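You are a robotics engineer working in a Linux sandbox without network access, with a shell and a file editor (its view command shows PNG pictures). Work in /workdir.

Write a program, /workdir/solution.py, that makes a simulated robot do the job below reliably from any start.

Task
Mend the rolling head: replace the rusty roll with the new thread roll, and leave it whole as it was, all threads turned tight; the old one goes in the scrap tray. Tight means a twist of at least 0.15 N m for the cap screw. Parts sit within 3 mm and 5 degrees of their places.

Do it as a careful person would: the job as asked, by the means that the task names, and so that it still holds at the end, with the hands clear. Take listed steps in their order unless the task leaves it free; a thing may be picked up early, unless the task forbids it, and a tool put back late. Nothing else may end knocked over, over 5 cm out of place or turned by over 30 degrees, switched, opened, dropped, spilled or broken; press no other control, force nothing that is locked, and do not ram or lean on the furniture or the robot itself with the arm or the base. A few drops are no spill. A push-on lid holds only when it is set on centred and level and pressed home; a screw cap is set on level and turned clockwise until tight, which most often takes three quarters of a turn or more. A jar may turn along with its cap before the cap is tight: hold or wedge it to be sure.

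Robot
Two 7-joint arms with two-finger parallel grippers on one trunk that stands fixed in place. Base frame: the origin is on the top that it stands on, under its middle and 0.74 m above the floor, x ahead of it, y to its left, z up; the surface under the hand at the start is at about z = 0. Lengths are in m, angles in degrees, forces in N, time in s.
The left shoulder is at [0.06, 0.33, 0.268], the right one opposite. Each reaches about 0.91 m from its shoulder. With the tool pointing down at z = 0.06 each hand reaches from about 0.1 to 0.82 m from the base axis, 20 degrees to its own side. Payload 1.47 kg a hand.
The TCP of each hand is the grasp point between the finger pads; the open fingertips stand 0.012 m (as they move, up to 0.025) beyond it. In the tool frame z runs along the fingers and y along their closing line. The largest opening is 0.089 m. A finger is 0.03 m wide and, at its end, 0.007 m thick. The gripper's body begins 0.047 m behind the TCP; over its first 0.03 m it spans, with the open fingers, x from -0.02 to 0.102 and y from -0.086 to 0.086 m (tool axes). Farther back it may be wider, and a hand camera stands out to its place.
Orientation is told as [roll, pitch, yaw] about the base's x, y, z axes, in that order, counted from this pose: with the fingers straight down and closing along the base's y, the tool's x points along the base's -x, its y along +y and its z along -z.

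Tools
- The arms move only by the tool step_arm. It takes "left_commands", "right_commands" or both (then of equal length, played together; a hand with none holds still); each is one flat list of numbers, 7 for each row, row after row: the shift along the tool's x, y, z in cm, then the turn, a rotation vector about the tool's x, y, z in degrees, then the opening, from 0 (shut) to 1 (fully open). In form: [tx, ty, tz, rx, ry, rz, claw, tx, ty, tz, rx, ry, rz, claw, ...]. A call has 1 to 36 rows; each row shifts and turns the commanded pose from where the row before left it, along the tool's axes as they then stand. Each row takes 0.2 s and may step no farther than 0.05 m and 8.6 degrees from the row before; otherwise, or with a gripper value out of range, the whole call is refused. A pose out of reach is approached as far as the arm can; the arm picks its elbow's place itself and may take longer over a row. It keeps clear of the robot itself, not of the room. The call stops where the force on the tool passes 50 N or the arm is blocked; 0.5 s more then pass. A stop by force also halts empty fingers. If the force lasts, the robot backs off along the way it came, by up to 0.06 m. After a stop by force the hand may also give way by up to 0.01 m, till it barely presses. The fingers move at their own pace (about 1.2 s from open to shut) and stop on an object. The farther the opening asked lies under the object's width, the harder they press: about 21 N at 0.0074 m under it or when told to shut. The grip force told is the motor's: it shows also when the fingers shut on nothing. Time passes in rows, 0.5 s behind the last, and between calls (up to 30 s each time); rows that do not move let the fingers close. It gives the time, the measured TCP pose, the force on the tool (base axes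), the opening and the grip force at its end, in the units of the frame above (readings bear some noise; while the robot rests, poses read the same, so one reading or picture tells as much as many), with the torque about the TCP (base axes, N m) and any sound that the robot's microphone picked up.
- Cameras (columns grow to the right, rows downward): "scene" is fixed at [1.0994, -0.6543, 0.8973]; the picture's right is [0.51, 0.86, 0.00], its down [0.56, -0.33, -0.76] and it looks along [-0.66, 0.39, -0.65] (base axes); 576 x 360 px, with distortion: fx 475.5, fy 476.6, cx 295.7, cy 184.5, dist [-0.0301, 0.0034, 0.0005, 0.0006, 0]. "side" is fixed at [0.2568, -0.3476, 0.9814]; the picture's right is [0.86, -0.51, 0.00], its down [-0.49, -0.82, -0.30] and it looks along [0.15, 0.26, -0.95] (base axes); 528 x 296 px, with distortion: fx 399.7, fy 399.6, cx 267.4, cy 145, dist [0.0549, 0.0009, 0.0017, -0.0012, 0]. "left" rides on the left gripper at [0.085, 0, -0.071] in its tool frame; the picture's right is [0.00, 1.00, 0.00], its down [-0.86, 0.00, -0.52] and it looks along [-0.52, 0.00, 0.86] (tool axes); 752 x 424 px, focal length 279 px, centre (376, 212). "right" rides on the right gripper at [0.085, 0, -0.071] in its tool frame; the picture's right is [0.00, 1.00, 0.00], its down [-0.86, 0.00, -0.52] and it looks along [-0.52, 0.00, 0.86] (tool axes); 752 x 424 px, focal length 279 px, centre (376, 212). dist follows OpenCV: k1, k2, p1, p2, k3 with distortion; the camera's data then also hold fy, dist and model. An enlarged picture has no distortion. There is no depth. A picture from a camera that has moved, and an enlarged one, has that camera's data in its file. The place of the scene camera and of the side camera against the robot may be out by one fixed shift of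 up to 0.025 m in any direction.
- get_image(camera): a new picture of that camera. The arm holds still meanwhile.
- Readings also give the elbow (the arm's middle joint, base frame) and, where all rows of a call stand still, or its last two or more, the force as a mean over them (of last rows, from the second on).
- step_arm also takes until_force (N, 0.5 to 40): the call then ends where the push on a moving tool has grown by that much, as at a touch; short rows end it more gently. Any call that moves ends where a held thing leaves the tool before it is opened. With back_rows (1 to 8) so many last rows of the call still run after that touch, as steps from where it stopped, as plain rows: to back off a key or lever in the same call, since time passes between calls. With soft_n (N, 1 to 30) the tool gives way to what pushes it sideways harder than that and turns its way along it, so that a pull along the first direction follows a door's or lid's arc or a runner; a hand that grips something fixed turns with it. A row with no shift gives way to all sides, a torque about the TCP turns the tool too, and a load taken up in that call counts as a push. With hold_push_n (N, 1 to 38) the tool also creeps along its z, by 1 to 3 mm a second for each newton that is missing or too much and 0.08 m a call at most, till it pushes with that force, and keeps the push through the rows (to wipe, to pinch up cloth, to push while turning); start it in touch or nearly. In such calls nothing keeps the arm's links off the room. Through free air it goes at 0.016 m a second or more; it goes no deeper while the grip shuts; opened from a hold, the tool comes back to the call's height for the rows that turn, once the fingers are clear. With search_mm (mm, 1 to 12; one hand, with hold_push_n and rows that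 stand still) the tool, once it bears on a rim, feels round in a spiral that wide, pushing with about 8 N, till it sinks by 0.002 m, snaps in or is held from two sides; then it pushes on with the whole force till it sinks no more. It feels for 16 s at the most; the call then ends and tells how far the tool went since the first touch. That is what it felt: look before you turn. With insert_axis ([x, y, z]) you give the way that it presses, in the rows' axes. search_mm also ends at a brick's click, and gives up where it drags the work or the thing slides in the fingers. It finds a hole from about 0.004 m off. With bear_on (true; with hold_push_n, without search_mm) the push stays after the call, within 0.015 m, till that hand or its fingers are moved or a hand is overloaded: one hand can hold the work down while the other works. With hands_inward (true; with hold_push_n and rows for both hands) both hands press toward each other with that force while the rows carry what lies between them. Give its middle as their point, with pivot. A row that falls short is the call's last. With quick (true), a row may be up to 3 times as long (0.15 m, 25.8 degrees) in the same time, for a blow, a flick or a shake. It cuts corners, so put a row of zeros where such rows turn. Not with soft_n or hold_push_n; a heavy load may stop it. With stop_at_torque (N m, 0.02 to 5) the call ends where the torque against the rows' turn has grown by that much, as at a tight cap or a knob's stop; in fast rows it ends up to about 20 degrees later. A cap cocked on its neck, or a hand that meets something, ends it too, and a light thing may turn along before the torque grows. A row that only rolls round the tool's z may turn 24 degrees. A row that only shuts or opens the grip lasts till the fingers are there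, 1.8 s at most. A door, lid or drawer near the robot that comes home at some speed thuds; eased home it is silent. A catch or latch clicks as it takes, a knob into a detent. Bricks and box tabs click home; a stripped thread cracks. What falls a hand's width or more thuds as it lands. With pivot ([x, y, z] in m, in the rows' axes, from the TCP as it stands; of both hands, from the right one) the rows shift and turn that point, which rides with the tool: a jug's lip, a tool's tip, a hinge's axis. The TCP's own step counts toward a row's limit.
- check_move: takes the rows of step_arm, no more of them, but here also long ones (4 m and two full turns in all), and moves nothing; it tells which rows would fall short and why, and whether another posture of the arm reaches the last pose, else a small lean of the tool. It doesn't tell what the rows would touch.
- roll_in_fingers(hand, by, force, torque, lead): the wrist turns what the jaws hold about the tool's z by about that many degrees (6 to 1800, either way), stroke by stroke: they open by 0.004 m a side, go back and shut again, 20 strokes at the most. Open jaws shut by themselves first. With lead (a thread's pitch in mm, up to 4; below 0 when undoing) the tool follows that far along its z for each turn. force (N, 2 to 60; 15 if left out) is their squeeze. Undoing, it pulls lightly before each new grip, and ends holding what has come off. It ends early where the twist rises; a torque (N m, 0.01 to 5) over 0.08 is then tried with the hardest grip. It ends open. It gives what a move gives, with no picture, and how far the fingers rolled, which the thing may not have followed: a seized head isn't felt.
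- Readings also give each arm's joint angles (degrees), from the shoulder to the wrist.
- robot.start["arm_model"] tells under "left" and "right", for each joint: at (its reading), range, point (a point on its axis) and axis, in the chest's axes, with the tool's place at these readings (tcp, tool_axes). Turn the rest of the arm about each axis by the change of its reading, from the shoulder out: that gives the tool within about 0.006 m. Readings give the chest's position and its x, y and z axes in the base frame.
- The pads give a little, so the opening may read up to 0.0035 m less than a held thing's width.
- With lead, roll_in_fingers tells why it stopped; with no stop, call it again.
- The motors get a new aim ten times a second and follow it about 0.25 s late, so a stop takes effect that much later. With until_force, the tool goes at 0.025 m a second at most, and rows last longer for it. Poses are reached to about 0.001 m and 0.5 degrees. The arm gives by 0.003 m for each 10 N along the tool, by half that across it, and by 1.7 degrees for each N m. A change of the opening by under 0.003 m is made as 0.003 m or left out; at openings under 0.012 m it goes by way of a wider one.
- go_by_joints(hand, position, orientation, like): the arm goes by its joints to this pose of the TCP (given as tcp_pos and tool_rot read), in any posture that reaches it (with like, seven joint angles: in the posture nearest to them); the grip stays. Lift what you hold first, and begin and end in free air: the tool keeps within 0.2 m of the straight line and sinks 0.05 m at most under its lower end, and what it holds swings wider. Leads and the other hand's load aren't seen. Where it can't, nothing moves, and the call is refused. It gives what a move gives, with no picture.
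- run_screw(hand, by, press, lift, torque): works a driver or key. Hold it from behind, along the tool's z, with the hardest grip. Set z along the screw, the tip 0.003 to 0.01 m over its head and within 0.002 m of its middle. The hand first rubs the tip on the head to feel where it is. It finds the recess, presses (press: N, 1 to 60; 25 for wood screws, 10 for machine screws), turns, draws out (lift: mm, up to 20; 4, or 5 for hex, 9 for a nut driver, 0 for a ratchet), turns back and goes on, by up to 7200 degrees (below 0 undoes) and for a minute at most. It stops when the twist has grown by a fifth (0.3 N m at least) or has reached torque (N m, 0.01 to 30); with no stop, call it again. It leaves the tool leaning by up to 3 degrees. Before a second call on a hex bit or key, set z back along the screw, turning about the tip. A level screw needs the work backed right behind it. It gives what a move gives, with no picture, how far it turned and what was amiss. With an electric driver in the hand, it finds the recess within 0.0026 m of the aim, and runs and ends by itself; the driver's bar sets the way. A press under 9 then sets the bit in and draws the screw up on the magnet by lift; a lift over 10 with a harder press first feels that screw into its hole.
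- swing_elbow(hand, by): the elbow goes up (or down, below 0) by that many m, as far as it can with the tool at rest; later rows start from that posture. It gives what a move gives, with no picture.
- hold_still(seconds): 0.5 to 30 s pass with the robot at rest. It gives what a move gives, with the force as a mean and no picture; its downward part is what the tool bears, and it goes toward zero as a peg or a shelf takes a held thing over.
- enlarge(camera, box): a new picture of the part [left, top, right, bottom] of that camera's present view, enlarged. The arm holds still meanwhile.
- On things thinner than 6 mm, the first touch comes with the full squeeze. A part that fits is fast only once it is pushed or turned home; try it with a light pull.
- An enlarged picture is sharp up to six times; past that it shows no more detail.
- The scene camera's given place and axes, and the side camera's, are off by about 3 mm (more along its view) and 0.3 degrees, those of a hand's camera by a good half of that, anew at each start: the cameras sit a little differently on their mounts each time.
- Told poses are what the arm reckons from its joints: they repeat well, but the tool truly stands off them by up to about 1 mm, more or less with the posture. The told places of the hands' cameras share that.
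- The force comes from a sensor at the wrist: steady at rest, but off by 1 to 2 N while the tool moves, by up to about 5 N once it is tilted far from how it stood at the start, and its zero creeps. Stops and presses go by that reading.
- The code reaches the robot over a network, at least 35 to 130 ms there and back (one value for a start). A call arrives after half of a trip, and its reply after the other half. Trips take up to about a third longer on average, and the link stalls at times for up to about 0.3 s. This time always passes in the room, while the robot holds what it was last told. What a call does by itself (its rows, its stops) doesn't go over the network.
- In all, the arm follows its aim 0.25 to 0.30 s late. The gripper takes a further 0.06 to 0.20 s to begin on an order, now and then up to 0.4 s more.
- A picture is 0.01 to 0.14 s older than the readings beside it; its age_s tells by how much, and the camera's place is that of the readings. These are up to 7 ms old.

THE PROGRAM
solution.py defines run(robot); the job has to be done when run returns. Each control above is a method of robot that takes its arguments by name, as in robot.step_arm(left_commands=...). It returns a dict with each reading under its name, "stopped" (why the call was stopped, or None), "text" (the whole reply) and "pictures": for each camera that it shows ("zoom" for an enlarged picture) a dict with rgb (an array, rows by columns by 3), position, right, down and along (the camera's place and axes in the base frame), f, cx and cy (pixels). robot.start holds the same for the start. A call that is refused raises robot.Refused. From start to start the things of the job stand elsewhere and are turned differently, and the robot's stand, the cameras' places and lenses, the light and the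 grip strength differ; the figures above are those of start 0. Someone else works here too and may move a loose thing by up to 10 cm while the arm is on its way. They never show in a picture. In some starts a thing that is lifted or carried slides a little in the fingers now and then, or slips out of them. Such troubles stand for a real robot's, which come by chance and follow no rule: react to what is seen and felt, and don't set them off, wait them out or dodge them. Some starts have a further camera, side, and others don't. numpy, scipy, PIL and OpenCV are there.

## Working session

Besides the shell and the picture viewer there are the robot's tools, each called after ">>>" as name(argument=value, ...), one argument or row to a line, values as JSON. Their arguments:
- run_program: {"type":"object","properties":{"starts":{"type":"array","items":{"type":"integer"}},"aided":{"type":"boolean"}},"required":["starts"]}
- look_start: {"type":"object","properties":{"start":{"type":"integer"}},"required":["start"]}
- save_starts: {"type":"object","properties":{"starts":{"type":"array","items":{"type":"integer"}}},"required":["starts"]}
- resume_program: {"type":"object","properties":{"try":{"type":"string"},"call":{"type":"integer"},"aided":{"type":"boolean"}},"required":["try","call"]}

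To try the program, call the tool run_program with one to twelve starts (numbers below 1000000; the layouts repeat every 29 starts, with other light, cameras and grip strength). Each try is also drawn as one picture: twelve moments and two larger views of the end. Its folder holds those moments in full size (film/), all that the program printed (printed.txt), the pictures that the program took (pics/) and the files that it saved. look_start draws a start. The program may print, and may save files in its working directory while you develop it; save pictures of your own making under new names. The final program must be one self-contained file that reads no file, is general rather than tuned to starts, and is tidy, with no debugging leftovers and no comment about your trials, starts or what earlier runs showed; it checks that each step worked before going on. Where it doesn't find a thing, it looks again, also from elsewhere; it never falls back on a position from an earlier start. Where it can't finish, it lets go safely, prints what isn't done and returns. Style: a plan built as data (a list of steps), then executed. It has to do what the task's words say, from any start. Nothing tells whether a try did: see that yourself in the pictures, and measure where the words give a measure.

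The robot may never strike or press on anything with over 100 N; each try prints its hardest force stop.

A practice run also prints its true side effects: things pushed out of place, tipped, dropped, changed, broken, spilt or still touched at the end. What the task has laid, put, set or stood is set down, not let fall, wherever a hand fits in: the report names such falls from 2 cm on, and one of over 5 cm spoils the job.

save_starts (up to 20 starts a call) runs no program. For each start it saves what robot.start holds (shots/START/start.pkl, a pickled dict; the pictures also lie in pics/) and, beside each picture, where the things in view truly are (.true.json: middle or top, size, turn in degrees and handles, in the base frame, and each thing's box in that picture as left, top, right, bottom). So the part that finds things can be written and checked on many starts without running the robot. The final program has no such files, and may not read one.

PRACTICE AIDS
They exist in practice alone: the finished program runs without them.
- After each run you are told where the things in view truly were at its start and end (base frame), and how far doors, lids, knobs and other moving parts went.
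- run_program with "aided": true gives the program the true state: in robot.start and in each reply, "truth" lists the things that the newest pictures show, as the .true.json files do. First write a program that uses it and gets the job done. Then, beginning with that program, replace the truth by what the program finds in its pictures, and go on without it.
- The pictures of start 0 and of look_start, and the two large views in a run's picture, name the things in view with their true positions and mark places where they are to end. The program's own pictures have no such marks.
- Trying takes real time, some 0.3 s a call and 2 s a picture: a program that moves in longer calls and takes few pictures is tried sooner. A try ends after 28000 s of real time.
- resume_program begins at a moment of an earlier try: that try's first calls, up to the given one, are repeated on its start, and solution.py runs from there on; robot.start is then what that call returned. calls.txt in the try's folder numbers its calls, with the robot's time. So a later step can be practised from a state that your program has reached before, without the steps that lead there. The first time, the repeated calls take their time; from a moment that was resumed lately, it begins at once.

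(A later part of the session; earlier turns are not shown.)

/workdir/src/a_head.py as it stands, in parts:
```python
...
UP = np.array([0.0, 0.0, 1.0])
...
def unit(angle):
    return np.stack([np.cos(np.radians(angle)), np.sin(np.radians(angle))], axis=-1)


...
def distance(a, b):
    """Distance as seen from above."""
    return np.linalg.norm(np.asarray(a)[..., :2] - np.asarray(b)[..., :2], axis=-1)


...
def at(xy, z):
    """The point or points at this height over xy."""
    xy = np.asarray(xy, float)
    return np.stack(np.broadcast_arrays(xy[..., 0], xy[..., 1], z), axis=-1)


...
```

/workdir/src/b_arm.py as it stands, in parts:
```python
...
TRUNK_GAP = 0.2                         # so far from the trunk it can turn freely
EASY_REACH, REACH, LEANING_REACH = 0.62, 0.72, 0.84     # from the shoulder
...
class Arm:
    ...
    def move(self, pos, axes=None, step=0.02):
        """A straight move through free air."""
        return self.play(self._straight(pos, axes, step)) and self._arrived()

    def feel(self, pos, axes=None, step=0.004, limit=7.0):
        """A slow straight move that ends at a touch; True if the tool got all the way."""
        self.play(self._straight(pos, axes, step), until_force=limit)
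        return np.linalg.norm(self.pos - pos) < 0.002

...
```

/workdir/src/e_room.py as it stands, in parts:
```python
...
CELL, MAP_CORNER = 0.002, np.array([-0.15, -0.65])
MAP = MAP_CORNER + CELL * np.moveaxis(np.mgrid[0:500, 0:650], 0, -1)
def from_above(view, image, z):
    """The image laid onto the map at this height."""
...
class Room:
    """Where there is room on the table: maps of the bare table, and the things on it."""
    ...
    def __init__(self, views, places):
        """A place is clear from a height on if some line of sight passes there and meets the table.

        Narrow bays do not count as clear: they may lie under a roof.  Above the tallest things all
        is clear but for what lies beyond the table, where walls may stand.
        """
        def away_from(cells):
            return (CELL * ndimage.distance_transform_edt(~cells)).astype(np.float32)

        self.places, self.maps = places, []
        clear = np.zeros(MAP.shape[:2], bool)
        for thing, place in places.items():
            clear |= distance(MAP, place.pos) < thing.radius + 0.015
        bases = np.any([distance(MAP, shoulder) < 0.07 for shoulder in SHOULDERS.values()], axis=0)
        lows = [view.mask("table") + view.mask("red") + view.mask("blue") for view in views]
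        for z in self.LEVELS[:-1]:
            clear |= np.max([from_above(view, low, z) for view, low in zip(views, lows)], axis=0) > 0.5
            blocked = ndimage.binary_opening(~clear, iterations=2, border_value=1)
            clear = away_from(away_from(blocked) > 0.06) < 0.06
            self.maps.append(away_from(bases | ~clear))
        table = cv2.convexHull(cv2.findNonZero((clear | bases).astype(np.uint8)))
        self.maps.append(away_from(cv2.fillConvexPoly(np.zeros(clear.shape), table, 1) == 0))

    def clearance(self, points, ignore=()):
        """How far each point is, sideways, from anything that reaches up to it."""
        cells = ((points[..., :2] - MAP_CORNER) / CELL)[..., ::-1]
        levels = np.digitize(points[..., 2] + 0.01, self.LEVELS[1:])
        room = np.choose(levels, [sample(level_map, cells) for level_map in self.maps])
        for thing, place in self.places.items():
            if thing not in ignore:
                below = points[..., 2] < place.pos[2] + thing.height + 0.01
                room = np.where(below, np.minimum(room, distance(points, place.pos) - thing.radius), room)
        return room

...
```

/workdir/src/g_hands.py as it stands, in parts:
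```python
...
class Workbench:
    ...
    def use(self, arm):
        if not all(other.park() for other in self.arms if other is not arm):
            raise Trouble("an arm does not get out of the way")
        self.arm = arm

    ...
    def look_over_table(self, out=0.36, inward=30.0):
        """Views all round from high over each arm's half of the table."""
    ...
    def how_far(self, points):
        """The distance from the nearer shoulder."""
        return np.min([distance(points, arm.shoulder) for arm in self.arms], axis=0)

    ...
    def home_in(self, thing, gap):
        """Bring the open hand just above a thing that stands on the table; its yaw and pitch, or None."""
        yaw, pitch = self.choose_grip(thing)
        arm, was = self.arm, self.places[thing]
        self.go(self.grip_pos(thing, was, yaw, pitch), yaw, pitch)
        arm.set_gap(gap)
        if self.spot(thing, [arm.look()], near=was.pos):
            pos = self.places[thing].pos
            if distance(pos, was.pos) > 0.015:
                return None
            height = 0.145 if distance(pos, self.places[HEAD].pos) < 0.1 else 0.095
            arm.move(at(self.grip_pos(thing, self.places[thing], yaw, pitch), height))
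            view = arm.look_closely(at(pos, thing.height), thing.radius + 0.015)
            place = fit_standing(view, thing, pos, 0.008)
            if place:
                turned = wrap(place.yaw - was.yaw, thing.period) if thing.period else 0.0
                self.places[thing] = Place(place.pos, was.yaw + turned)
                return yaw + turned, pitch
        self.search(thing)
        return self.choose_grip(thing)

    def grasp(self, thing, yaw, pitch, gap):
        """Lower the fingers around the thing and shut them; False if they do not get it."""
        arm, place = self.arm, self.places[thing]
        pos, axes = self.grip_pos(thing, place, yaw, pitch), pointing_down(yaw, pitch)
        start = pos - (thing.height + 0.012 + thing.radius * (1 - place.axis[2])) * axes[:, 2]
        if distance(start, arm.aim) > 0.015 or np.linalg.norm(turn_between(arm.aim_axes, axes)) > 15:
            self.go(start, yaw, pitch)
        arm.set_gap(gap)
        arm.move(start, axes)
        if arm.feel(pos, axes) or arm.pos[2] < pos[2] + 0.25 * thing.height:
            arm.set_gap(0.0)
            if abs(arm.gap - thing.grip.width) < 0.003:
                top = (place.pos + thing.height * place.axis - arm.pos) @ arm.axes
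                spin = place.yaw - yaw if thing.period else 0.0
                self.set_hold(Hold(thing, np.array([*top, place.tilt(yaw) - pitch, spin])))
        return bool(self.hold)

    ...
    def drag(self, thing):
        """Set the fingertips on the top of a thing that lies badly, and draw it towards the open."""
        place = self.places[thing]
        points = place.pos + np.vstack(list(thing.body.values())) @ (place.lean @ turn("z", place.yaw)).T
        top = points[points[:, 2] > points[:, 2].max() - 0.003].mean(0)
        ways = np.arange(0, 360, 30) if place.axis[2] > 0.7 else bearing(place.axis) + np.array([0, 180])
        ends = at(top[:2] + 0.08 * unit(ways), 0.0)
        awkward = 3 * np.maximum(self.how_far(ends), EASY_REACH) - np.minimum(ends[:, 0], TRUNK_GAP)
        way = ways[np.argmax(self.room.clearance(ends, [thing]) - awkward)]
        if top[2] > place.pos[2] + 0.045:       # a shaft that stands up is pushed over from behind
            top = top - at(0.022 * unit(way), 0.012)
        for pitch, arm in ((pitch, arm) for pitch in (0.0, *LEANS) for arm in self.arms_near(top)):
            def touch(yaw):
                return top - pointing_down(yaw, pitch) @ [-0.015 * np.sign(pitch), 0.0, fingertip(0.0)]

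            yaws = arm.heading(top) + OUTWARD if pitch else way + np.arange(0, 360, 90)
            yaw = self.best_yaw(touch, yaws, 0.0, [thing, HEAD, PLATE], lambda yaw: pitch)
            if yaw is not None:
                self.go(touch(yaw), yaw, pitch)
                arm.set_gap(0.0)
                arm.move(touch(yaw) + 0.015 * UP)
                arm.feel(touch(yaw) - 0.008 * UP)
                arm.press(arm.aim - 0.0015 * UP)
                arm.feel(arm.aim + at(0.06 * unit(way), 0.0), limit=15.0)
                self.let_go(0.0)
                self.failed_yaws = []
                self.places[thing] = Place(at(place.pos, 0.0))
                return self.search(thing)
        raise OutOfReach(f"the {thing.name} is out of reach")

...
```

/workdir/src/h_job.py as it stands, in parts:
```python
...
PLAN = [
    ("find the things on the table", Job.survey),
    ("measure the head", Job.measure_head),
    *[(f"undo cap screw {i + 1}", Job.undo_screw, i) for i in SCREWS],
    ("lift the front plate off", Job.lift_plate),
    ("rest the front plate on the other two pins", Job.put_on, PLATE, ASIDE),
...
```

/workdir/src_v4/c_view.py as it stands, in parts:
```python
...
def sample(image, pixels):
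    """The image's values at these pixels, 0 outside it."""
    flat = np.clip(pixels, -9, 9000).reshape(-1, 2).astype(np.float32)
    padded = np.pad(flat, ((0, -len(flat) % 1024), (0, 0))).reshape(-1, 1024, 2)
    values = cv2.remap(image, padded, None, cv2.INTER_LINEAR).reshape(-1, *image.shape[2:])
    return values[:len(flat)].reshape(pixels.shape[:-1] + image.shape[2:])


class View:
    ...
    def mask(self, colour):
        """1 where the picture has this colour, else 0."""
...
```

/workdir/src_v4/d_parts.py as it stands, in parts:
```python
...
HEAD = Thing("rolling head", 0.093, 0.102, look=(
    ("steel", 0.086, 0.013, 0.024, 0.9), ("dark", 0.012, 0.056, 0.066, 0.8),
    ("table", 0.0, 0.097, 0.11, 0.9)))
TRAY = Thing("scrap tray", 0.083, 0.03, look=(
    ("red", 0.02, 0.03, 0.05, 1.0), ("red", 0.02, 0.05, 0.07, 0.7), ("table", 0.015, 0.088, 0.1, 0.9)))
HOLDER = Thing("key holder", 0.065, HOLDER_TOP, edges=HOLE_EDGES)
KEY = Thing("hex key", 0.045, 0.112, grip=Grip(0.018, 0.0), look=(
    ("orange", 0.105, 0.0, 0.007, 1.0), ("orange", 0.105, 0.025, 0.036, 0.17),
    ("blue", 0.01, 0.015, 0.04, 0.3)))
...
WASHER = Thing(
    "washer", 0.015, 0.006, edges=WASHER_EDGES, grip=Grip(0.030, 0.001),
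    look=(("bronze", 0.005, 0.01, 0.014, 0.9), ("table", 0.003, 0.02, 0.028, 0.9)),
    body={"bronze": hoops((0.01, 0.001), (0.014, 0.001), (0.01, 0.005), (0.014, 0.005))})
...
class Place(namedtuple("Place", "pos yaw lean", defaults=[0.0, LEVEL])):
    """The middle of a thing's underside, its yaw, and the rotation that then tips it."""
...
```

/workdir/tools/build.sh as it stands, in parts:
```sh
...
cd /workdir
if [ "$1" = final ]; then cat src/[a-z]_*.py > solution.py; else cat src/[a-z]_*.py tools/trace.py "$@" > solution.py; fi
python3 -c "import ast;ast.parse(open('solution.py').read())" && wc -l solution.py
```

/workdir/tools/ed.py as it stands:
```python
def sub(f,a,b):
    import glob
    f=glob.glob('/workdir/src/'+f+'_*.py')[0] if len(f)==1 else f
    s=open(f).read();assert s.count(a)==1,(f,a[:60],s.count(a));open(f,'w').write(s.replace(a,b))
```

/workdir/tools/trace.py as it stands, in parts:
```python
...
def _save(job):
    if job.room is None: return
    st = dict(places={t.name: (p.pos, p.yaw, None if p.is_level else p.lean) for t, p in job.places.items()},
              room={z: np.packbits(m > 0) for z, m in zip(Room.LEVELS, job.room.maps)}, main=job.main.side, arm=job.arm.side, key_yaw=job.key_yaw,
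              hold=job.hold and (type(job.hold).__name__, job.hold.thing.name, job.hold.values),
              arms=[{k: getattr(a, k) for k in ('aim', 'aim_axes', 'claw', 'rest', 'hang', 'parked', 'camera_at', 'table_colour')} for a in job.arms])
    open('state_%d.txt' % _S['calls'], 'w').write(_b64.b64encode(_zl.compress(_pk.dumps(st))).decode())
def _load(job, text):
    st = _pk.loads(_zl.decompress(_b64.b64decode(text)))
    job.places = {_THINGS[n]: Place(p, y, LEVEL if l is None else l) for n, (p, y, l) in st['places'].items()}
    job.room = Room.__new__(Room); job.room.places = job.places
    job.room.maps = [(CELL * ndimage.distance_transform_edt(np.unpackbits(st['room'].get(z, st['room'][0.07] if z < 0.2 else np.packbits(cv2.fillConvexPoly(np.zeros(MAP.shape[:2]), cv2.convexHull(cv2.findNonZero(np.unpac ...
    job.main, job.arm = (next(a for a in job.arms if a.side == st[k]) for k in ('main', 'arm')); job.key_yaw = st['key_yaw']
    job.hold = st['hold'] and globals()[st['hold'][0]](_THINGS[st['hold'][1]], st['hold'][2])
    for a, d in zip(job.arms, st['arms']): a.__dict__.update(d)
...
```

View /workdir/view/t.png

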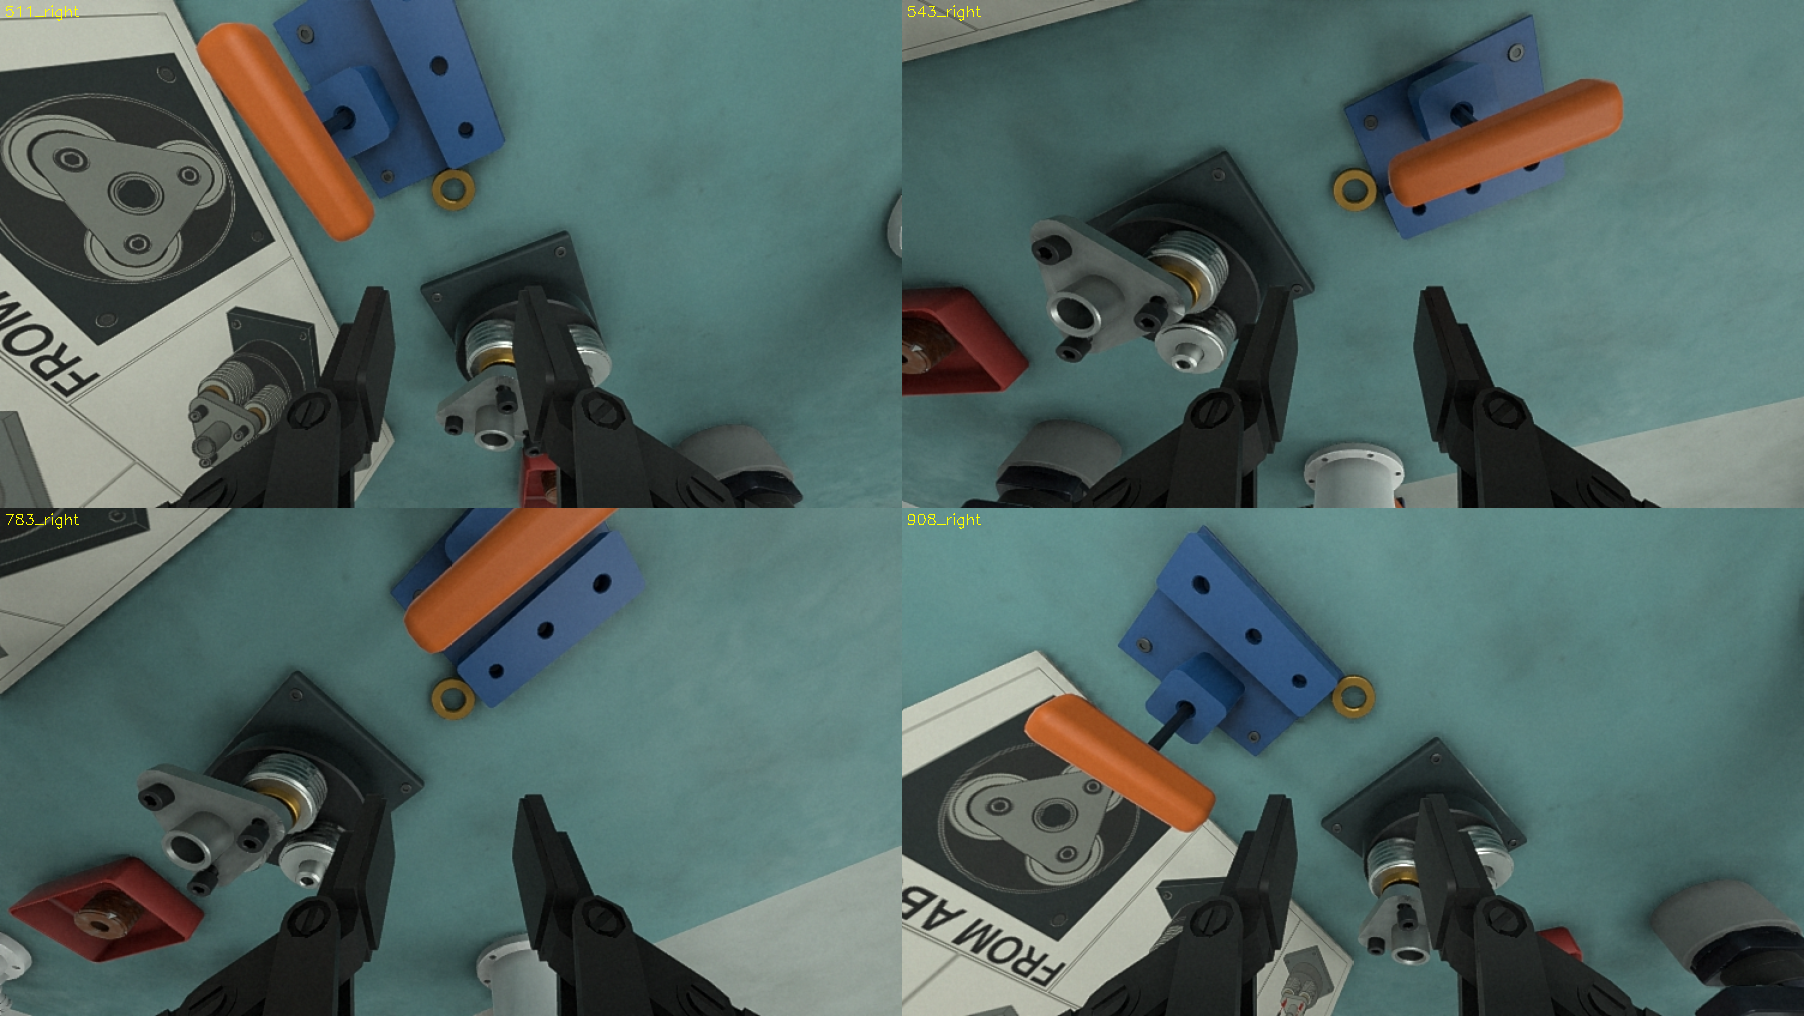

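```bash
cd /workdir; cat src/h_job.py
```

```text
# ---------------------------------------------------------------- the hex key

KEY_DEPTH = 0.004           # the TCP takes the handle so far under its middle
KEY_BITE = 0.0042           # how deep the key goes into a screw's socket
SWIVEL = 48.0               # a fallen key's shaft is this far from upright as it meets the holder
TIGHT = 0.3                 # N m: twice the least that counts as tight
UNDO, DO_UP = 1, -1


class KeyWork(Workbench):
    """Taking the key from its holder, turning screws with it, and putting it back."""

    key_yaw = None          # how its handle stood at first

    def go_over_key(self, pos, yaws):
        """Go above pos at the best of these yaws, by way of the head if the wrist needs room to turn."""
        for _ in range(2):
            yaw = self.best_yaw(lambda yaw: pos, yaws, 0.04, [KEY])
            if yaw is not None:
                self.go(at(pos, 0.18), yaw)
                return yaw
            self.go(self.pin(0), self.arm.heading(self.pin(0)) + 180)
        raise Trouble("the hex key is out of reach")

    def find_key(self):
        """The key's place in its holder; a key that has fallen is first put back there."""
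        for _ in range(TRIES):
            self.use(self.main)
            above = at(self.places[HOLDER].pos, 0.18)
            self.go_over_key(above, self.arm.heading(above) + WRISTS)
            place = fit_oblong(self.arm.look(), KEY, above)
            if place:
                self.places.pop(FALLEN_KEY, None)
                self.places[KEY] = self.places[HOLDER] = place
                return place
            if self.key_yaw is None:
                self.search(KEY)
                self.places[HOLDER] = self.places[KEY]
            else:
                self.restore_key()
        raise Trouble("the hex key is not to be had from its holder")

    def take_key(self):
        arm = self.main
        for _ in range(TRIES):
            place = self.find_key()
            pos = at(place.pos, HOLDER_FLOOR + KEY_LENGTH - KEY_DEPTH)
            yaw = self.go_over_key(pos, place.yaw + np.array([0, 180]))
            arm.set_gap(0.04)
            place = fit_oblong(arm.look(), KEY, place.pos) or place
            pos, yaw = at(place.pos, pos[2]), yaw + wrap(place.yaw - yaw, 180)
            self.key_yaw = yaw if self.key_yaw is None else self.key_yaw
            arm.move(pos + 0.05 * UP, pointing_down(yaw))
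            arm.feel(pos, step=0.005)
            if arm.pos[2] < pos[2] + 0.012:
                arm.set_gap(0.0)
            if abs(arm.gap - KEY.grip.width) < 0.004:
                self.set_hold(KeyHold(KEY, np.array([0, 0, arm.pos[2] - HOLDER_FLOOR - KEY_LENGTH, 0, 0])))
                arm.feel(arm.aim + (HOLDER_TOP + 0.005) * UP, step=0.005, limit=14.0)
                if self.still_has_key():
                    return
            self.let_go(0.04)
        raise Trouble("the hex key cannot be picked up")

    def still_has_key(self):
        if self.is_lost():
            self.set_hold(None)
            self.places[FALLEN_KEY] = Place(at(self.arm.pos, 0.0))
        return bool(self.hold)

    def measure_key(self):
        """Measure how the key sits, with bare table behind its tip; False if that fails or it is lost."""
        if not self.hold:
            return False
        arm, height = self.arm, 0.24
        sight = self.hold.pose(self.hold.values)[0] - arm.camera_at
        behind = arm.camera_at[0] + sight[0] * (height - arm.camera_at[2]) / sight[2]
        for spot in self.room.free_spots(WASHER, arm.pos, [arm]):
            yaw = arm.heading(spot) + np.clip(arm.wrist_now(), 60, 300)
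            pos = at(spot[:2] + behind * unit(yaw), height)
            if not arm.reaches(pos, yaw):
                continue
            self.go(pos, yaw)
            if not self.still_has_key():
                break
            if self.hold.measure(arm):
                self.set_hold(self.hold)
                return True
        return False

    def holster(self):
        """Stand the held key in its holder, turned as nearly as may be as it stood, unless it is lost."""
        arm, hold, hole = self.arm, self.hold, self.places[HOLDER].pos
        for attempt in range(2 * TRIES):
            self.measure_key()
            if not self.hold:
                return
            yaws = self.key_yaw - hold.spin + np.array([0, 180, 20, -20, 160, -160, 45, -45, 135, -135])
            yaw = next((yaw for yaw in yaws
                        if arm.reaches(hold.tool_at(at(hole, HOLDER_FLOOR), yaw)[0], yaw, hold.pitch)), None)
            if yaw is None:
                break
            above, axes = hold.tool_at(at(hole, HOLDER_TOP + 0.028), yaw)
            self.go(above, yaw, hold.pitch)
            arm.move(above, axes)
            if not self.still_has_key():
                return
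            seen = fit_standing(arm.look_closely(at(hole, HOLDER_TOP), 0.025), HOLDER, hole, 0.008)
            nudge = at(0.002 * np.sqrt(attempt) * unit(yaw + 137 * (attempt - 1)), 0.0)
            pos, _ = hold.tool_at(at(seen.pos if seen else hole, HOLDER_FLOOR) + nudge, yaw)
            arm.move(at(pos, above[2] - 0.005))
            arm.feel(pos - 0.002 * UP, limit=10.0)
            if not self.still_has_key() or arm.pos[2] < pos[2] + 0.028:
                self.let_go(hold.thing.grip.width + 0.022)
                return
            arm.move(arm.aim + 0.03 * UP, step=0.01)
        raise Trouble("the hex key does not go back into its holder")

    def put_key_back(self):
        for _ in range(TRIES):
            self.holster()
            if abs(wrap(self.find_key().yaw - self.key_yaw, 180)) < 15:
                return
            self.take_key()
        raise Trouble("the hex key does not stand in its holder as it did")

    # A fallen key.

    def restore_key(self):
        """Pick the fallen key up by its handle's ends, swivel it upright and stand it in its holder."""
        self.places.setdefault(FALLEN_KEY, Place(self.places[HOLDER].pos))
        self.search(FALLEN_KEY)
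        for _ in range(TRIES):
            if self.places[FALLEN_KEY].axis[2] < 0.7:
                self.drag(FALLEN_KEY)
        self.take_squarely(FALLEN_KEY)
        self.swivel_key()
        if self.measure_key() and abs(self.hold.tilt) < 40:
            self.holster()
        elif self.hold:
            self.set_down_here()

    def swivel_key(self):
        """Push the level key's tip against a side of the holder until it hangs down from the fingers."""
        arm, flat, hole = self.arm, self.hold, self.places[HOLDER].pos
        handle = (flat.pose(flat.values)[0] + flat.values[:3]) / 2 * [1, 0, 1]
        side = 1 if abs(wrap(flat.spin)) < 90 else -1       # along which the shaft points: the tool's x or -x
        self.set_hold(EndHold(FALLEN_KEY, np.array([*handle, 0.0, 90.0])))

        def pitch(share):
            return -min(1.0, 2 - 2 * share) * (flat.tilt + side * (90 - SWIVEL))

        def pose(yaw, share, short=0.0):
            way, axes = -side * unit(yaw), pointing_down(yaw, pitch(share))
            tip = at(hole[:2] - (HOLDER_WIDTH / 2 + 0.002 + short) * way, HOLDER_TOP - 0.017)
            up, across = KEY_LENGTH * unit((1 - share) * SWIVEL)
            return tip + at(-across * way, up) - axes @ handle, axes

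        yaws = [yaw for yaw in self.key_yaw + np.arange(0, 360, 90) if arm.reaches(pose(yaw, 1)[0], yaw)]
        yaw = self.best_yaw(lambda yaw: pose(yaw, 0, 0.008)[0], yaws, FULL_GAP, [KEY, FALLEN_KEY, HOLDER],
                            lambda yaw: pitch(0))
        if yaw is None:
            raise Trouble("there is no room to swivel the hex key")
        start, axes = pose(yaw, 0, 0.008)
        self.go(start, yaw, pitch(0))
        if self.still_has_key():
            arm.move(start + 0.04 * UP, axes)
            arm.feel(start)
            arm.play([(*pose(yaw, share), 0.0) for share in np.linspace(0, 1, 17)], until_force=20.0)
            arm.move(arm.aim + at(0.008 * side * unit(yaw), 0.03), step=0.005)

    # Turning screws.

    def ready_key(self):
        """Have the key squarely in the fingers, and know just how it sits."""
        for _ in range(TRIES):
            if not self.hold:
                self.take_key()
            if self.measure_key() and self.hold.values[2] < 0.016 and abs(self.hold.tilt) < 6:
                return
            self.holster()
        raise Trouble("the hex key does not sit squarely in the fingers")

    def try_key(self, index, way, nudge):
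        """Set the key on a screw and turn it under a light push; True if that did its work."""
        arm, hold, screw = self.arm, self.hold, self.pin(index, SCREW_TOP)
        yaw = arm.heading(screw) + 180 - 75 * way
        screw = screw + at(nudge * unit(yaw), 0.0)

        def pose(angle, depth=KEY_BITE):
            return hold.tool_at(screw - depth * UP, yaw + way * angle)

        def twist():
            return -way * arm.torque_about(screw)

        self.go(pose(0)[0], yaw, hold.pitch)
        arm.move(*pose(0, -0.028))
        done = self.still_has_key() and arm.feel(*pose(0, -0.003)) and self.still_has_key()
        if done:
            arm.press(*pose(0))
            stiffens = not arm.play([(*pose(angle), 0.0) for angle in np.arange(4, 145, 4)],
                                    stop_at_torque=0.8 if way == UNDO else 0.2)
            angle = way * wrap(yaw_and_pitch(arm.axes)[0] - yaw)
            for _ in range(10 if stiffens and way == DO_UP else 0):
                if twist() < TIGHT:
                    angle += 3
                    arm.press(*pose(angle))
            done = twist() >= TIGHT if way == DO_UP else not stiffens and arm.push()[2] < 5.0
            arm.press(*pose(angle - 6))
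        arm.feel(arm.aim + 0.02 * UP, step=0.005, limit=14.0)
        self.still_has_key()
        return done

    def turn_with_key(self, index, way):
        for attempt in range(2 * TRIES):
            if attempt or not self.hold:
                self.ready_key()
            if self.try_key(index, way, 0.0012 * (0, 0, 0, 1, -1, 2, -2)[attempt % 7]):
                return
        raise Trouble("the key does not turn the screw")


# ---------------------------------------------------------------- the job

PINCH_GAP, PINCH_TIPS, PINCH_OFFSET, PINCH_SWING = 0.0175, 0.0862, 0.0095, 62.0
STIFF = 0.08                # N m: a screw that resists so much is not running freely
SCREWS = range(3)
ASIDE = -60.0               # the plate, swung so far about pin 1, fits on pins 1 and 2 alone


class Job(KeyWork):
    """The steps of the plan."""

    def seat(self, thing, swung=0.0):
        """A part's place in the head; the plate may be swung about pin 1."""
        head, pivot = self.places[HEAD], self.pin(1, PLATE_SEAT)
        if thing is PLATE:
            return Place(pivot + turn("z", swung) @ (at(head.pos, PLATE_SEAT) - pivot), head.yaw + swung)
        return Place(self.pin(0, WASHER_SEAT if thing is WASHER else ROLL_SEAT), head.yaw)

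    # Looking.

    def survey(self):
        views, things = [], (HEAD, KEY, TRAY, NEW_ROLL)
        for out, inward in ((0.36, 30.0), (0.3, 0.0), (0.45, 50.0)):
            views += self.look_over_table(out, inward)
            missing = next((thing for thing in things if not self.spot(thing, views)), None)
            self.room = Room(views, self.places)
            if not missing:
                break
        else:
            raise Trouble(f"the {missing.name} is nowhere to be seen")
        self.places[HOLDER] = self.places[KEY]
        self.main = min(self.arms, key=lambda arm: max(
            abs(distance(self.places[thing].pos, arm.shoulder) - 0.41) + margin
            for thing, margin in ((HEAD, 0.06), (KEY, 0.0))))

    def measure_head(self):
        """Place the head, and the camera on its hand, from close views at four turns of the wrist."""
        self.use(self.main)
        arm = self.arm
        arm.set_gap(FULL_GAP)
        for _ in range(3):
            pos, views, tool_axes = self.places[HEAD].pos, [], []
            for wrist in arm.in_turn((60, 140, 220, 300)):
                self.go(pos, arm.heading(pos) + wrist)
                views.append(arm.look_closely(at(pos, PLATE_SEAT + 0.014), 0.05))
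                tool_axes.append(arm.axes)
            fit = fit_head(views, tool_axes, pos)
            if fit:
                break
            self.search(HEAD)
        else:
            raise Trouble("the head's front plate cannot be made out")
        head, shift = fit
        arm.camera_at = arm.camera_at + shift
        for view, axes in zip(views, tool_axes):
            view.eye = view.eye + axes @ shift
        self.places[HEAD] = head._replace(yaw=rustiest_side(views, head))
        self.places.update({thing: self.seat(thing) for thing in (RUSTY_ROLL, WASHER, PLATE)})

    def rise(self, edges, seat):
        """How far a part of the head stands above its seat; infinite if no view shows it there."""
        arm, pos = self.arm, self.places[HEAD].pos
        for wrist in (np.clip(arm.wrist_now(), *WRIST_RANGE), 120, 240):
            self.go(pos, arm.heading(pos) + wrist)
            rise = fit_rise(arm.look_closely(at(pos, PLATE_SEAT), 0.06), edges, seat)
            if rise is not None:
                return rise
        return np.inf

    def looks_seated(self, thing):
        self.arm.set_gap(FULL_GAP)
        return self.rise(thing.edges, self.seat(thing)) < 0.002

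    def is_on(self, thing, seat):
        """Was the thing last seen on this seat?"""
        miss = self.places[thing].pos - seat.pos
        return not self.hold and np.hypot(*miss[:2]) < 0.004 and -0.0038 < miss[2] < 0.0018

    def screw_rise(self, index):
        rise = self.rise(screw_edges(PINS[index]), self.seat(PLATE))
        if rise == np.inf:
            raise Trouble("a cap screw is missing from its hole")
        return rise

    # Screws, by the fingers.

    def spin(self, index, way, travel):
        """Turn a screw about this far along its thread.  Tells the end: "free", "stiff" or "turning".

        The pads hold the head near their edge so that they swing clear of the plate's boss.
        """
        arm, screw, outward = self.arm, self.pin(index), self.places[HEAD].yaw + 120 * index
        yaw = min(outward, outward + 180, key=lambda yaw: abs(arm.wrist(screw, yaw) - 180))
        ajar, lead = PINCH_GAP / FULL_GAP, 0.0004 if way == UNDO else -0.001

        def pose(swing, lift=0.0):
            pos = screw[:2] + PINCH_OFFSET * unit(outward + swing)
            return at(pos, PINCH_TIPS + fingertip(SCREW_WIDTH) + lift), pointing_down(yaw + swing)

        def swing_open(end):
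            poses = [(arm.aim, arm.aim_axes), *map(pose, np.linspace(swing, end, 7)[1:])]
            return [(pos, axes, ajar) for pos, axes in poses]

        self.go(pose(0)[0], yaw)
        arm.set_gap(PINCH_GAP)
        arm.move(*pose(0, 0.02))
        if not arm.feel(*pose(0)):
            self.let_go(PINCH_GAP)
            raise Trouble("the fingers do not get down beside the screw")
        swing, end, stiff = 0.0, "turning", 0
        needed = travel / (THREAD_PITCH * 2 * PINCH_SWING / 360)
        for stroke in range(1, round(needed) + 7):
            back, swing = swing_open(-way * PINCH_SWING), way * PINCH_SWING
            forth = [(*pose(swing * (2 * share - 1), lead * share), 0.0) for share in np.linspace(0, 1, 7)]
            if not arm.play([*back, back[-1], *forth], quick=True):
                break
            arm.aim = (arm.aim + arm.pos - arm.given()) / 2
            screw = screw + 0.3 * arm.given()
            stiff = stiff + 1 if -way * arm.torque_about(screw) > STIFF else 0
            if stiff == 2:
                end = "stiff"
                break
            if way == UNDO and stroke >= needed and not stiff and self.comes_free():
                end = "free"
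                break
        arm.press(arm.aim - lead * UP)
        arm.play(swing_open(0.0), quick=True)
        self.let_go(PINCH_GAP)
        return end

    def comes_free(self):
        """Does the pinched screw follow a light pull?  It is lowered again either way."""
        arm = self.arm
        start, before = arm.aim, arm.push()[2]
        arm.press(start + 0.002 * UP)
        pull = min(before, 0.0) - arm.push()[2]
        arm.press(start)
        return pull < 2.0 and before > -2.0

    def undo_screw(self, index):
        rise = 0.0
        for _ in range(TRIES):
            end = self.spin(index, UNDO, max(THREAD_LENGTH - rise, THREAD_PITCH))
            rise = self.screw_rise(index)
            if end == "free" and rise > THREAD_LENGTH - 0.0015:
                return
            if rise < 0.001:
                self.turn_with_key(index, UNDO)
                self.put_key_back()
        raise Trouble("the screw does not come out")

    def spin_in_screw(self, index):
        rise = self.screw_rise(index)
        for _ in range(TRIES):
            end = self.spin(index, DO_UP, THREAD_LENGTH if rise > 0.006 else rise)
            rise = self.screw_rise(index)
            if rise < 0.001:
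                return
            if end == "stiff":
                self.spin(index, UNDO, max(THREAD_LENGTH - rise, THREAD_PITCH))
                rise = THREAD_LENGTH
        raise Trouble("the screw does not run in")

    def tighten_screw(self, index):
        self.turn_with_key(index, DO_UP)

    # Parts.

    def lift_plate(self):
        """Take the plate, with the loose screws in it; if it stays fast, a screw needs more turns."""
        for _ in range(3):
            if any(self.try_to_take(PLATE) or not self.is_on(PLATE, self.seat(PLATE)) for _ in range(2)):
                return
            for index in SCREWS:
                self.spin(index, UNDO, THREAD_PITCH)
        raise Trouble("the front plate does not come off")

    def lay_aside(self, thing):
        for _ in range(TRIES):
            self.take(thing)
            self.set_aside(self.pin(0) + at(0.12 * unit(self.places[HEAD].yaw), 0.0))
            if not self.places[thing].on_head:
                return
        raise Trouble(f"the {thing.name} does not get off the head")

    def find_tray(self):
        """The tray's place and the way of its long sides, as seen from above it."""
        arm = self.arm
        for _ in range(TRIES):
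            pos = self.places[TRAY].pos

            def above(yaw):
                return at(pos[:2] + 0.02 * unit(yaw), 0.21)

            yaw = self.best_yaw(above, arm.heading(pos) + WRISTS, 0.05, [])
            if yaw is None:
                break
            self.go(above(yaw), yaw)
            place = fit_oblong(arm.look(), TRAY, pos)
            if place:
                self.places[TRAY] = place
                return place
            self.search(TRAY)
        raise Trouble("the scrap tray cannot be reached")

    def scrap(self, thing):
        for _ in range(TRIES):
            self.take_squarely(thing)
            tray = self.find_tray()
            yaws = tray.yaw + np.array([90, 270])
            if self.check_hold() and self.try_to_set_down(at(tray.pos, TRAY_FLOOR), yaws, [TRAY]):
                self.search(thing)
            middle = self.places[thing].middle(thing)
            if not self.hold and middle[2] < 0.035 and distance(middle, self.find_tray().pos) < 0.04:
                return
        raise Trouble(f"the {thing.name} does not get into the tray")

    def put_on(self, thing, swung=0.0):
        """Fetch a part and slide it onto its pin, or its pins."""
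        seat = self.seat(thing, swung)
        for attempt in range(2 * TRIES):
            self.take_squarely(thing)
            yaws = seat.yaw - self.hold.spin + np.arange(0, 360, thing.period or 180)
            if thing is PLATE and self.arm.wrist_allows(seat.pos, yaws[0]):
                yaws = yaws[:1]
            yaw = self.carry_to(seat, yaws, [HEAD, PLATE, WASHER])
            nudge = at(0.0008 * np.sqrt(attempt) * unit(137 * attempt), 0.0)
            hover, entered = self.hover(thing, seat), max(PIN_TOP - 0.008 - seat.pos[2], 0.001)
            short = None if yaw is None else self.lower(seat.pos + nudge, yaw, hover, entered)
            if short is not None and short > 0.002:
                self.arm.feel(self.arm.aim + (hover - short) * UP, limit=14.0)
            elif short is not None:
                self.places[thing] = Place(seat.pos, yaw + self.hold.spin)
                self.let_go(thing.grip.width + 0.007)
                if swung or not self.looks_seated(thing):
                    self.search(thing)
            if self.is_on(thing, seat):
                return
        raise Trouble(f"the {thing.name} does not go onto its seat")

    # The end.

    def inspect(self):
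        if not (self.looks_seated(PLATE) and all(self.screw_rise(index) < 0.001 for index in SCREWS)):
            raise Trouble("the plate or a screw is not home")

    def clear_hands(self):
        if not self.arm.park():
            raise Trouble("the arm does not draw back")

    def leave_safely(self):
        """After a failure: put down what is held, in the best way that is left, and draw back."""
        ways = [self.put_key_back] if self.hold and self.hold.thing is KEY else []
        for way in ways + [self.set_aside, self.set_down_here]:
            with suppress(Trouble, self.arm.robot.Refused):
                if self.hold:
                    way()
        self.arm.park()


PLAN = [
    ("find the things on the table", Job.survey),
    ("measure the head", Job.measure_head),
    *[(f"undo cap screw {i + 1}", Job.undo_screw, i) for i in SCREWS],
    ("lift the front plate off", Job.lift_plate),
    ("rest the front plate on the other two pins", Job.put_on, PLATE, ASIDE),
    ("lay the washer aside", Job.lay_aside, WASHER),
    ("put the rusty roll in the scrap tray", Job.scrap, RUSTY_ROLL),
    ("put the new roll on", Job.put_on, NEW_ROLL),
    ("put the washer on", Job.put_on, WASHER),
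    ("put the front plate on", Job.put_on, PLATE),
    *[(f"spin cap screw {i + 1} in", Job.spin_in_screw, i) for i in SCREWS],
    *[(f"tighten cap screw {i + 1}", Job.tighten_screw, i) for i in SCREWS],
    ("put the hex key back", Job.put_key_back),
    ("inspect the head", Job.inspect),
    ("draw the hand back", Job.clear_hands),
]


def run(robot):
    job = Job(robot)
    for number, (_, action, *arguments) in enumerate(PLAN):
        try:
            action(job, *arguments)
        except (Trouble, robot.Refused) as trouble:
            print(f"Stopped: {trouble}.  Not done: " + "; ".join(step[0] for step in PLAN[number:]) + ".")
            job.leave_safely()
            return
    print("The rolling head is mended.")
```

```bash
cd /workdir; cp -r src src_v5; python3 - <<'E'
exec(open('tools/ed.py').read())
sub('e', '''        self.maps.append(away_from(cv2.fillConvexPoly(np.zeros(clear.shape), table, 1) == 0))
''', '''        self.maps.append(away_from(cv2.fillConvexPoly(np.zeros(clear.shape), table, 1) == 0))
        blue, bare = (seen([view.mask(colour) for view in views], 0.0) for colour in ("blue", "table"))
        self.holder_map = away_from(ndimage.binary_opening(blue & ~bare, iterations=2))
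''')
sub('e', '''        self.places, self.maps = places, []
''', '''        def seen(masks, z):
            return np.max([from_above(view, mask, z) for view, mask in zip(views, masks)], axis=0) > 0.5

        self.places, self.maps = places, []
''')
sub('e', '''            clear |= np.max([from_above(view, low, z) for view, low in zip(views, lows)], axis=0) > 0.5
''', '''            clear |= seen(lows, z)
''')
sub('e', '''        for thing, place in self.places.items():
            if thing not in ignore:
''', '''        if HOLDER not in ignore:
            room = np.where(points[..., 2] < 0.03, np.minimum(room, sample(self.holder_map, cells)), room)
        for thing, place in self.places.items():
            if thing not in ignore:
''')
sub('g', '''            height = 0.145 if distance(pos, self.places[HEAD].pos) < 0.1 else 0.095
''', '''            height = 0.145 if min(distance(pos, self.places[tall].pos) for tall in (HEAD, KEY)) < 0.1 else 0.095
''')
sub('g', '''        arm.move(start, axes)
        if arm.feel(pos, axes) or arm.pos[2] < pos[2] + 0.25 * thing.height:
''', '''        if arm.feel(start, axes, step=0.005):
            arm.feel(pos, axes)
        if arm.pos[2] < pos[2] + max(0.25 * thing.height, 0.002):
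''')
sub('g', '''        ends = at(top[:2] + 0.08 * unit(ways), 0.0)
        awkward = 3 * np.maximum(self.how_far(ends), EASY_REACH) - np.minimum(ends[:, 0], TRUNK_GAP)
        way = ways[np.argmax(self.room.clearance(ends, [thing]) - awkward)]
''', '''        paths = at(top[:2] + np.multiply.outer([0.02, 0.05, 0.08], unit(ways)), 0.0)
        awkward = 3 * np.maximum(self.how_far(paths), EASY_REACH) - np.minimum(paths[..., 0], TRUNK_GAP)
        way = ways[(self.room.clearance(paths, [thing]) - awkward).sum(0).argmax()]
''')
sub('g', '''                arm.move(touch(yaw) + 0.015 * UP)
                arm.feel(touch(yaw) - 0.008 * UP)
''', '''                arm.feel(touch(yaw) + 0.015 * UP, step=0.005)
                arm.feel(touch(yaw) - 0.008 * UP)
''')
s=open('tools/trace.py').read()
s=s.replace("main=job.main.side, arm=job.arm.side,","holder=np.packbits(job.room.holder_map > 0), main=job.main.side, arm=job.arm.side,")
s=s.replace("    job.main, job.arm = (next","    job.room.holder_map = (CELL * ndimage.distance_transform_edt(np.unpackbits(st['holder'])[:MAP[..., 0].size].reshape(MAP.shape[:2]))).astype(np.float32) if 'holder' in st else np.ones(MAP.shape[:2], np.float32)\n    job.main, job.arm = (next")
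open('tools/trace.py','w').write(s)
E
cat src/a_head.py | sed -n 1,90p; cat tools/build.sh tools/resume.sh; ls tools
```

```text
"""Mend the rolling head: swap its rusty thread roll for the new one.

The cap screws are spun out with the fingers and ride in the front plate while it is
lifted off.  The plate waits, swung aside, on the other two pins, and the washer on the
table.  The rusty roll goes into the scrap tray; the new roll, the washer and the plate
go on; the screws are spun in and tightened with the hex key, which then goes back into
its holder.  Everything is found with the hand cameras.

Lengths are in m, angles in degrees, forces in N.
"""
from collections import namedtuple
from contextlib import suppress
from dataclasses import dataclass

import cv2
import numpy as np
from scipy import ndimage
from scipy.optimize import least_squares
from scipy.signal import find_peaks
from scipy.spatial.transform import Rotation


class Trouble(Exception):
    """A step did not work out."""


class OutOfReach(Trouble):
    """The hands do not get to a place."""


# ---------------------------------------------------------------- geometry

UP = np.array([0.0, 0.0, 1.0])
TOOL_DOWN = np.diag([-1.0, 1.0, -1.0])


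def unit(angle):
    return np.stack([np.cos(np.radians(angle)), np.sin(np.radians(angle))], axis=-1)


def bearing(v):
    return np.degrees(np.arctan2(v[..., 1], v[..., 0]))


def distance(a, b):
    """Distance as seen from above."""
    return np.linalg.norm(np.asarray(a)[..., :2] - np.asarray(b)[..., :2], axis=-1)


def wrap(angle, period=360.0):
    return (angle + period / 2) % period - period / 2


def at(xy, z):
    """The point or points at this height over xy."""
    xy = np.asarray(xy, float)
    return np.stack(np.broadcast_arrays(xy[..., 0], xy[..., 1], z), axis=-1)


def lattice(*ticks):
    """All points with these values along each axis."""
    return np.stack(np.meshgrid(*ticks, indexing="ij"), axis=-1)


def turn(axis, angle):
    """Rotation matrix or matrices about one axis."""
    vectors = np.radians(angle)[..., None] * np.eye(3)["xyz".index(axis)]
    return Rotation.from_rotvec(vectors).as_matrix()


def turn_between(a, b):
    """The rotation vector, in a's axes and degrees, that takes axes a to axes b."""
    return Rotation.from_matrix(a.T @ b).as_rotvec(degrees=True)


def pointing_down(yaw, pitch=0.0):
    """Tool axes for fingers down at this yaw, then pitched about their closing line."""
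    return turn("z", yaw) @ TOOL_DOWN @ turn("y", pitch)


def yaw_and_pitch(axes):
    yaw = bearing(axes[:, 1]) - 90
    rest = pointing_down(yaw).T @ axes
    return yaw, np.degrees(np.arctan2(rest[0, 2], rest[0, 0]))
#!/bin/bash
# build.sh [final|extra files]
cd /workdir
if [ "$1" = final ]; then cat src/[a-z]_*.py > solution.py; else cat src/[a-z]_*.py tools/trace.py "$@" > solution.py; fi
python3 -c "import ast;ast.parse(open('solution.py').read())" && wc -l solution.py
#!/bin/bash
# resume.sh RUN CALL FIRST_STEP [extra.py]: build a program that goes on from a saved state (extra.py may define _go(job))
cd /workdir
cat > /tmp/resume.py <<X
_STATE = '$(cat runs/$1/state_$2.txt)'
def _go(job):
    for name, action, *a in PLAN[$3:]: action(job, *a)
$(cat ${4:-/dev/null})
def run(robot):
    job = Job(_Robot(robot)); _load(job, _STATE); _S['calls'] = $2
    try: _go(job); print('done')
    except Trouble as e: _w("TROUBLE", e); print("trouble", e)
    except Exception as e:
        import traceback; _w(traceback.format_exc()[-500:]); print("CRASH", repr(e)[:200], traceback.extract_tb(e.__traceback__)[-1][1:3])
    finally: _w('END')
X
tools/build.sh /tmp/resume.py
build.sh
c1.py
cal2.py
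dev.py
e1.py
e10.py
e11.py
e12.py
e13.py
e14.py
e2.py
e3.py
e4.py
e5.py
e6.py
e7.py
e8.py
e9.py
ed.py
g1.py
g2.py
halo.py
k.sh
k1.py
k2.py
k3.py
l.sh
lg.sh
lib.py
lying.py
m1.py
m2.py
m3.py
mont.py
resume.sh
rz.py
show.py
stat.sh
summ.py
summ2.py
tile.py
trace.py
x_keydrop.py
```

```bash
cd /workdir; python3 - <<'E'
exec(open('tools/ed.py').read())
sub('g', '''            height = 0.145 if min(distance(pos, self.places[tall].pos) for tall in (HEAD, KEY)) < 0.1 else 0.095
''', '''            height = 0.145 if any(distance(pos, self.places[tall].pos) < 0.1 for tall in (HEAD, KEY)) else 0.095
''')
E
awk 'length>110{print FILENAME": "FNR": "length}' src/*.py
cat > /tmp/x.py <<'E'
def _go(job):
    for a in job.arms: a.aim, a.aim_axes, a.claw, a.parked, a.hang = a.pos, a.axes, 1.0, False, 0.0
    job.arms[0].parked = True
    keep = {t: job.places[t] for t in (HEAD, KEY, TRAY)}
    job.room = Room(job.look_over_table(), keep); job.room.places = job.places
    cv2.imwrite('holder.png', np.uint8(np.clip(job.room.holder_map, 0, 0.05) * 5000))
    job.use(job.main)
    job.places[WASHER] = Place(np.array([0.414, -0.198, 0.0]))
    for name, action, *a in PLAN[10:12]: action(job, *a)
E
tools/resume.sh 068_start1029 338 10 /tmp/x.py
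```

```text
src/g_hands.py: 250: 112
2134 solution.py
```

>>> resume_program(
  try="068_start1029",
  call=455,
)

```text
start 1029: the program ran to its end; ended at 1198 s after 186 calls; force stops 0; side effects: none; picture: runs/069_start1029/film.png
truly, at the start (base frame, m): thread roll middle [0.148, -0.211, 0.013], turned -78.0 degrees; bronze thrust washer middle [0.296, -0.128, 0.073], turned -45.0 degrees; thread roll middle [0.348, -0.114, 0.057], turned -45.0 degrees; bronze thrust washer middle [0.348, -0.114, 0.073], turned -45.0 degrees; thread roll middle [0.31, -0.076, 0.057], turned -45.0 degrees; bronze thrust washer middle [0.31, -0.076, 0.073], turned -45.0 degrees; front plate middle [0.313, -0.112, 0.089], turned -45.0 degrees; cap screw middle [0.296, -0.128, 0.082], turned -45.0 degrees; cap screw middle [0.348, -0.114, 0.082], turned -45.0 degrees; cap screw middle [0.31, -0.076, 0.082], turned -45.0 degrees; rusty roll middle [0.296, -0.128, 0.057], turned -45.0 degrees; scrap tray top [0.155, 0.111, 0.004], turned -66.0 degrees; tee handled hex key middle [0.484, -0.23, 0.058], turned -45.0 degrees; leaflet middle [0.563, -0.02, 0.133], turned -59.0 degrees; scrap tray middle [0.155, 0.111, 0.015], turned -66.0 degrees
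truly, at the end (base frame, m): thread roll middle [0.296, -0.128, 0.057], turned -8.0 degrees; bronze thrust washer middle [0.297, -0.128, 0.073], turned 112.0 degrees; thread roll middle [0.348, -0.114, 0.057], turned -45.0 degrees; bronze thrust washer middle [0.348, -0.114, 0.073], turned -45.0 degrees; thread roll middle [0.31, -0.076, 0.057], turned -45.0 degrees; bronze thrust washer middle [0.31, -0.076, 0.073], turned -45.0 degrees; front plate middle [0.313, -0.112, 0.089], turned -45.0 degrees; cap screw middle [0.296, -0.128, 0.089], turned 10.0 degrees; cap screw middle [0.348, -0.114, 0.089], turned 14.0 degrees; cap screw middle [0.31, -0.076, 0.089], turned -5.0 degrees; rusty roll middle [0.154, 0.113, 0.017], turned -66.0 degrees; scrap tray top [0.155, 0.111, 0.004], turned -66.0 degrees; tee handled hex key middle [0.483, -0.23, 0.058], turned -45.0 degrees; leaflet middle [0.563, -0.02, 0.133], turned -59.0 degrees; scrap tray middle [0.155, 0.111, 0.015], turned -66.0 degrees
done
```

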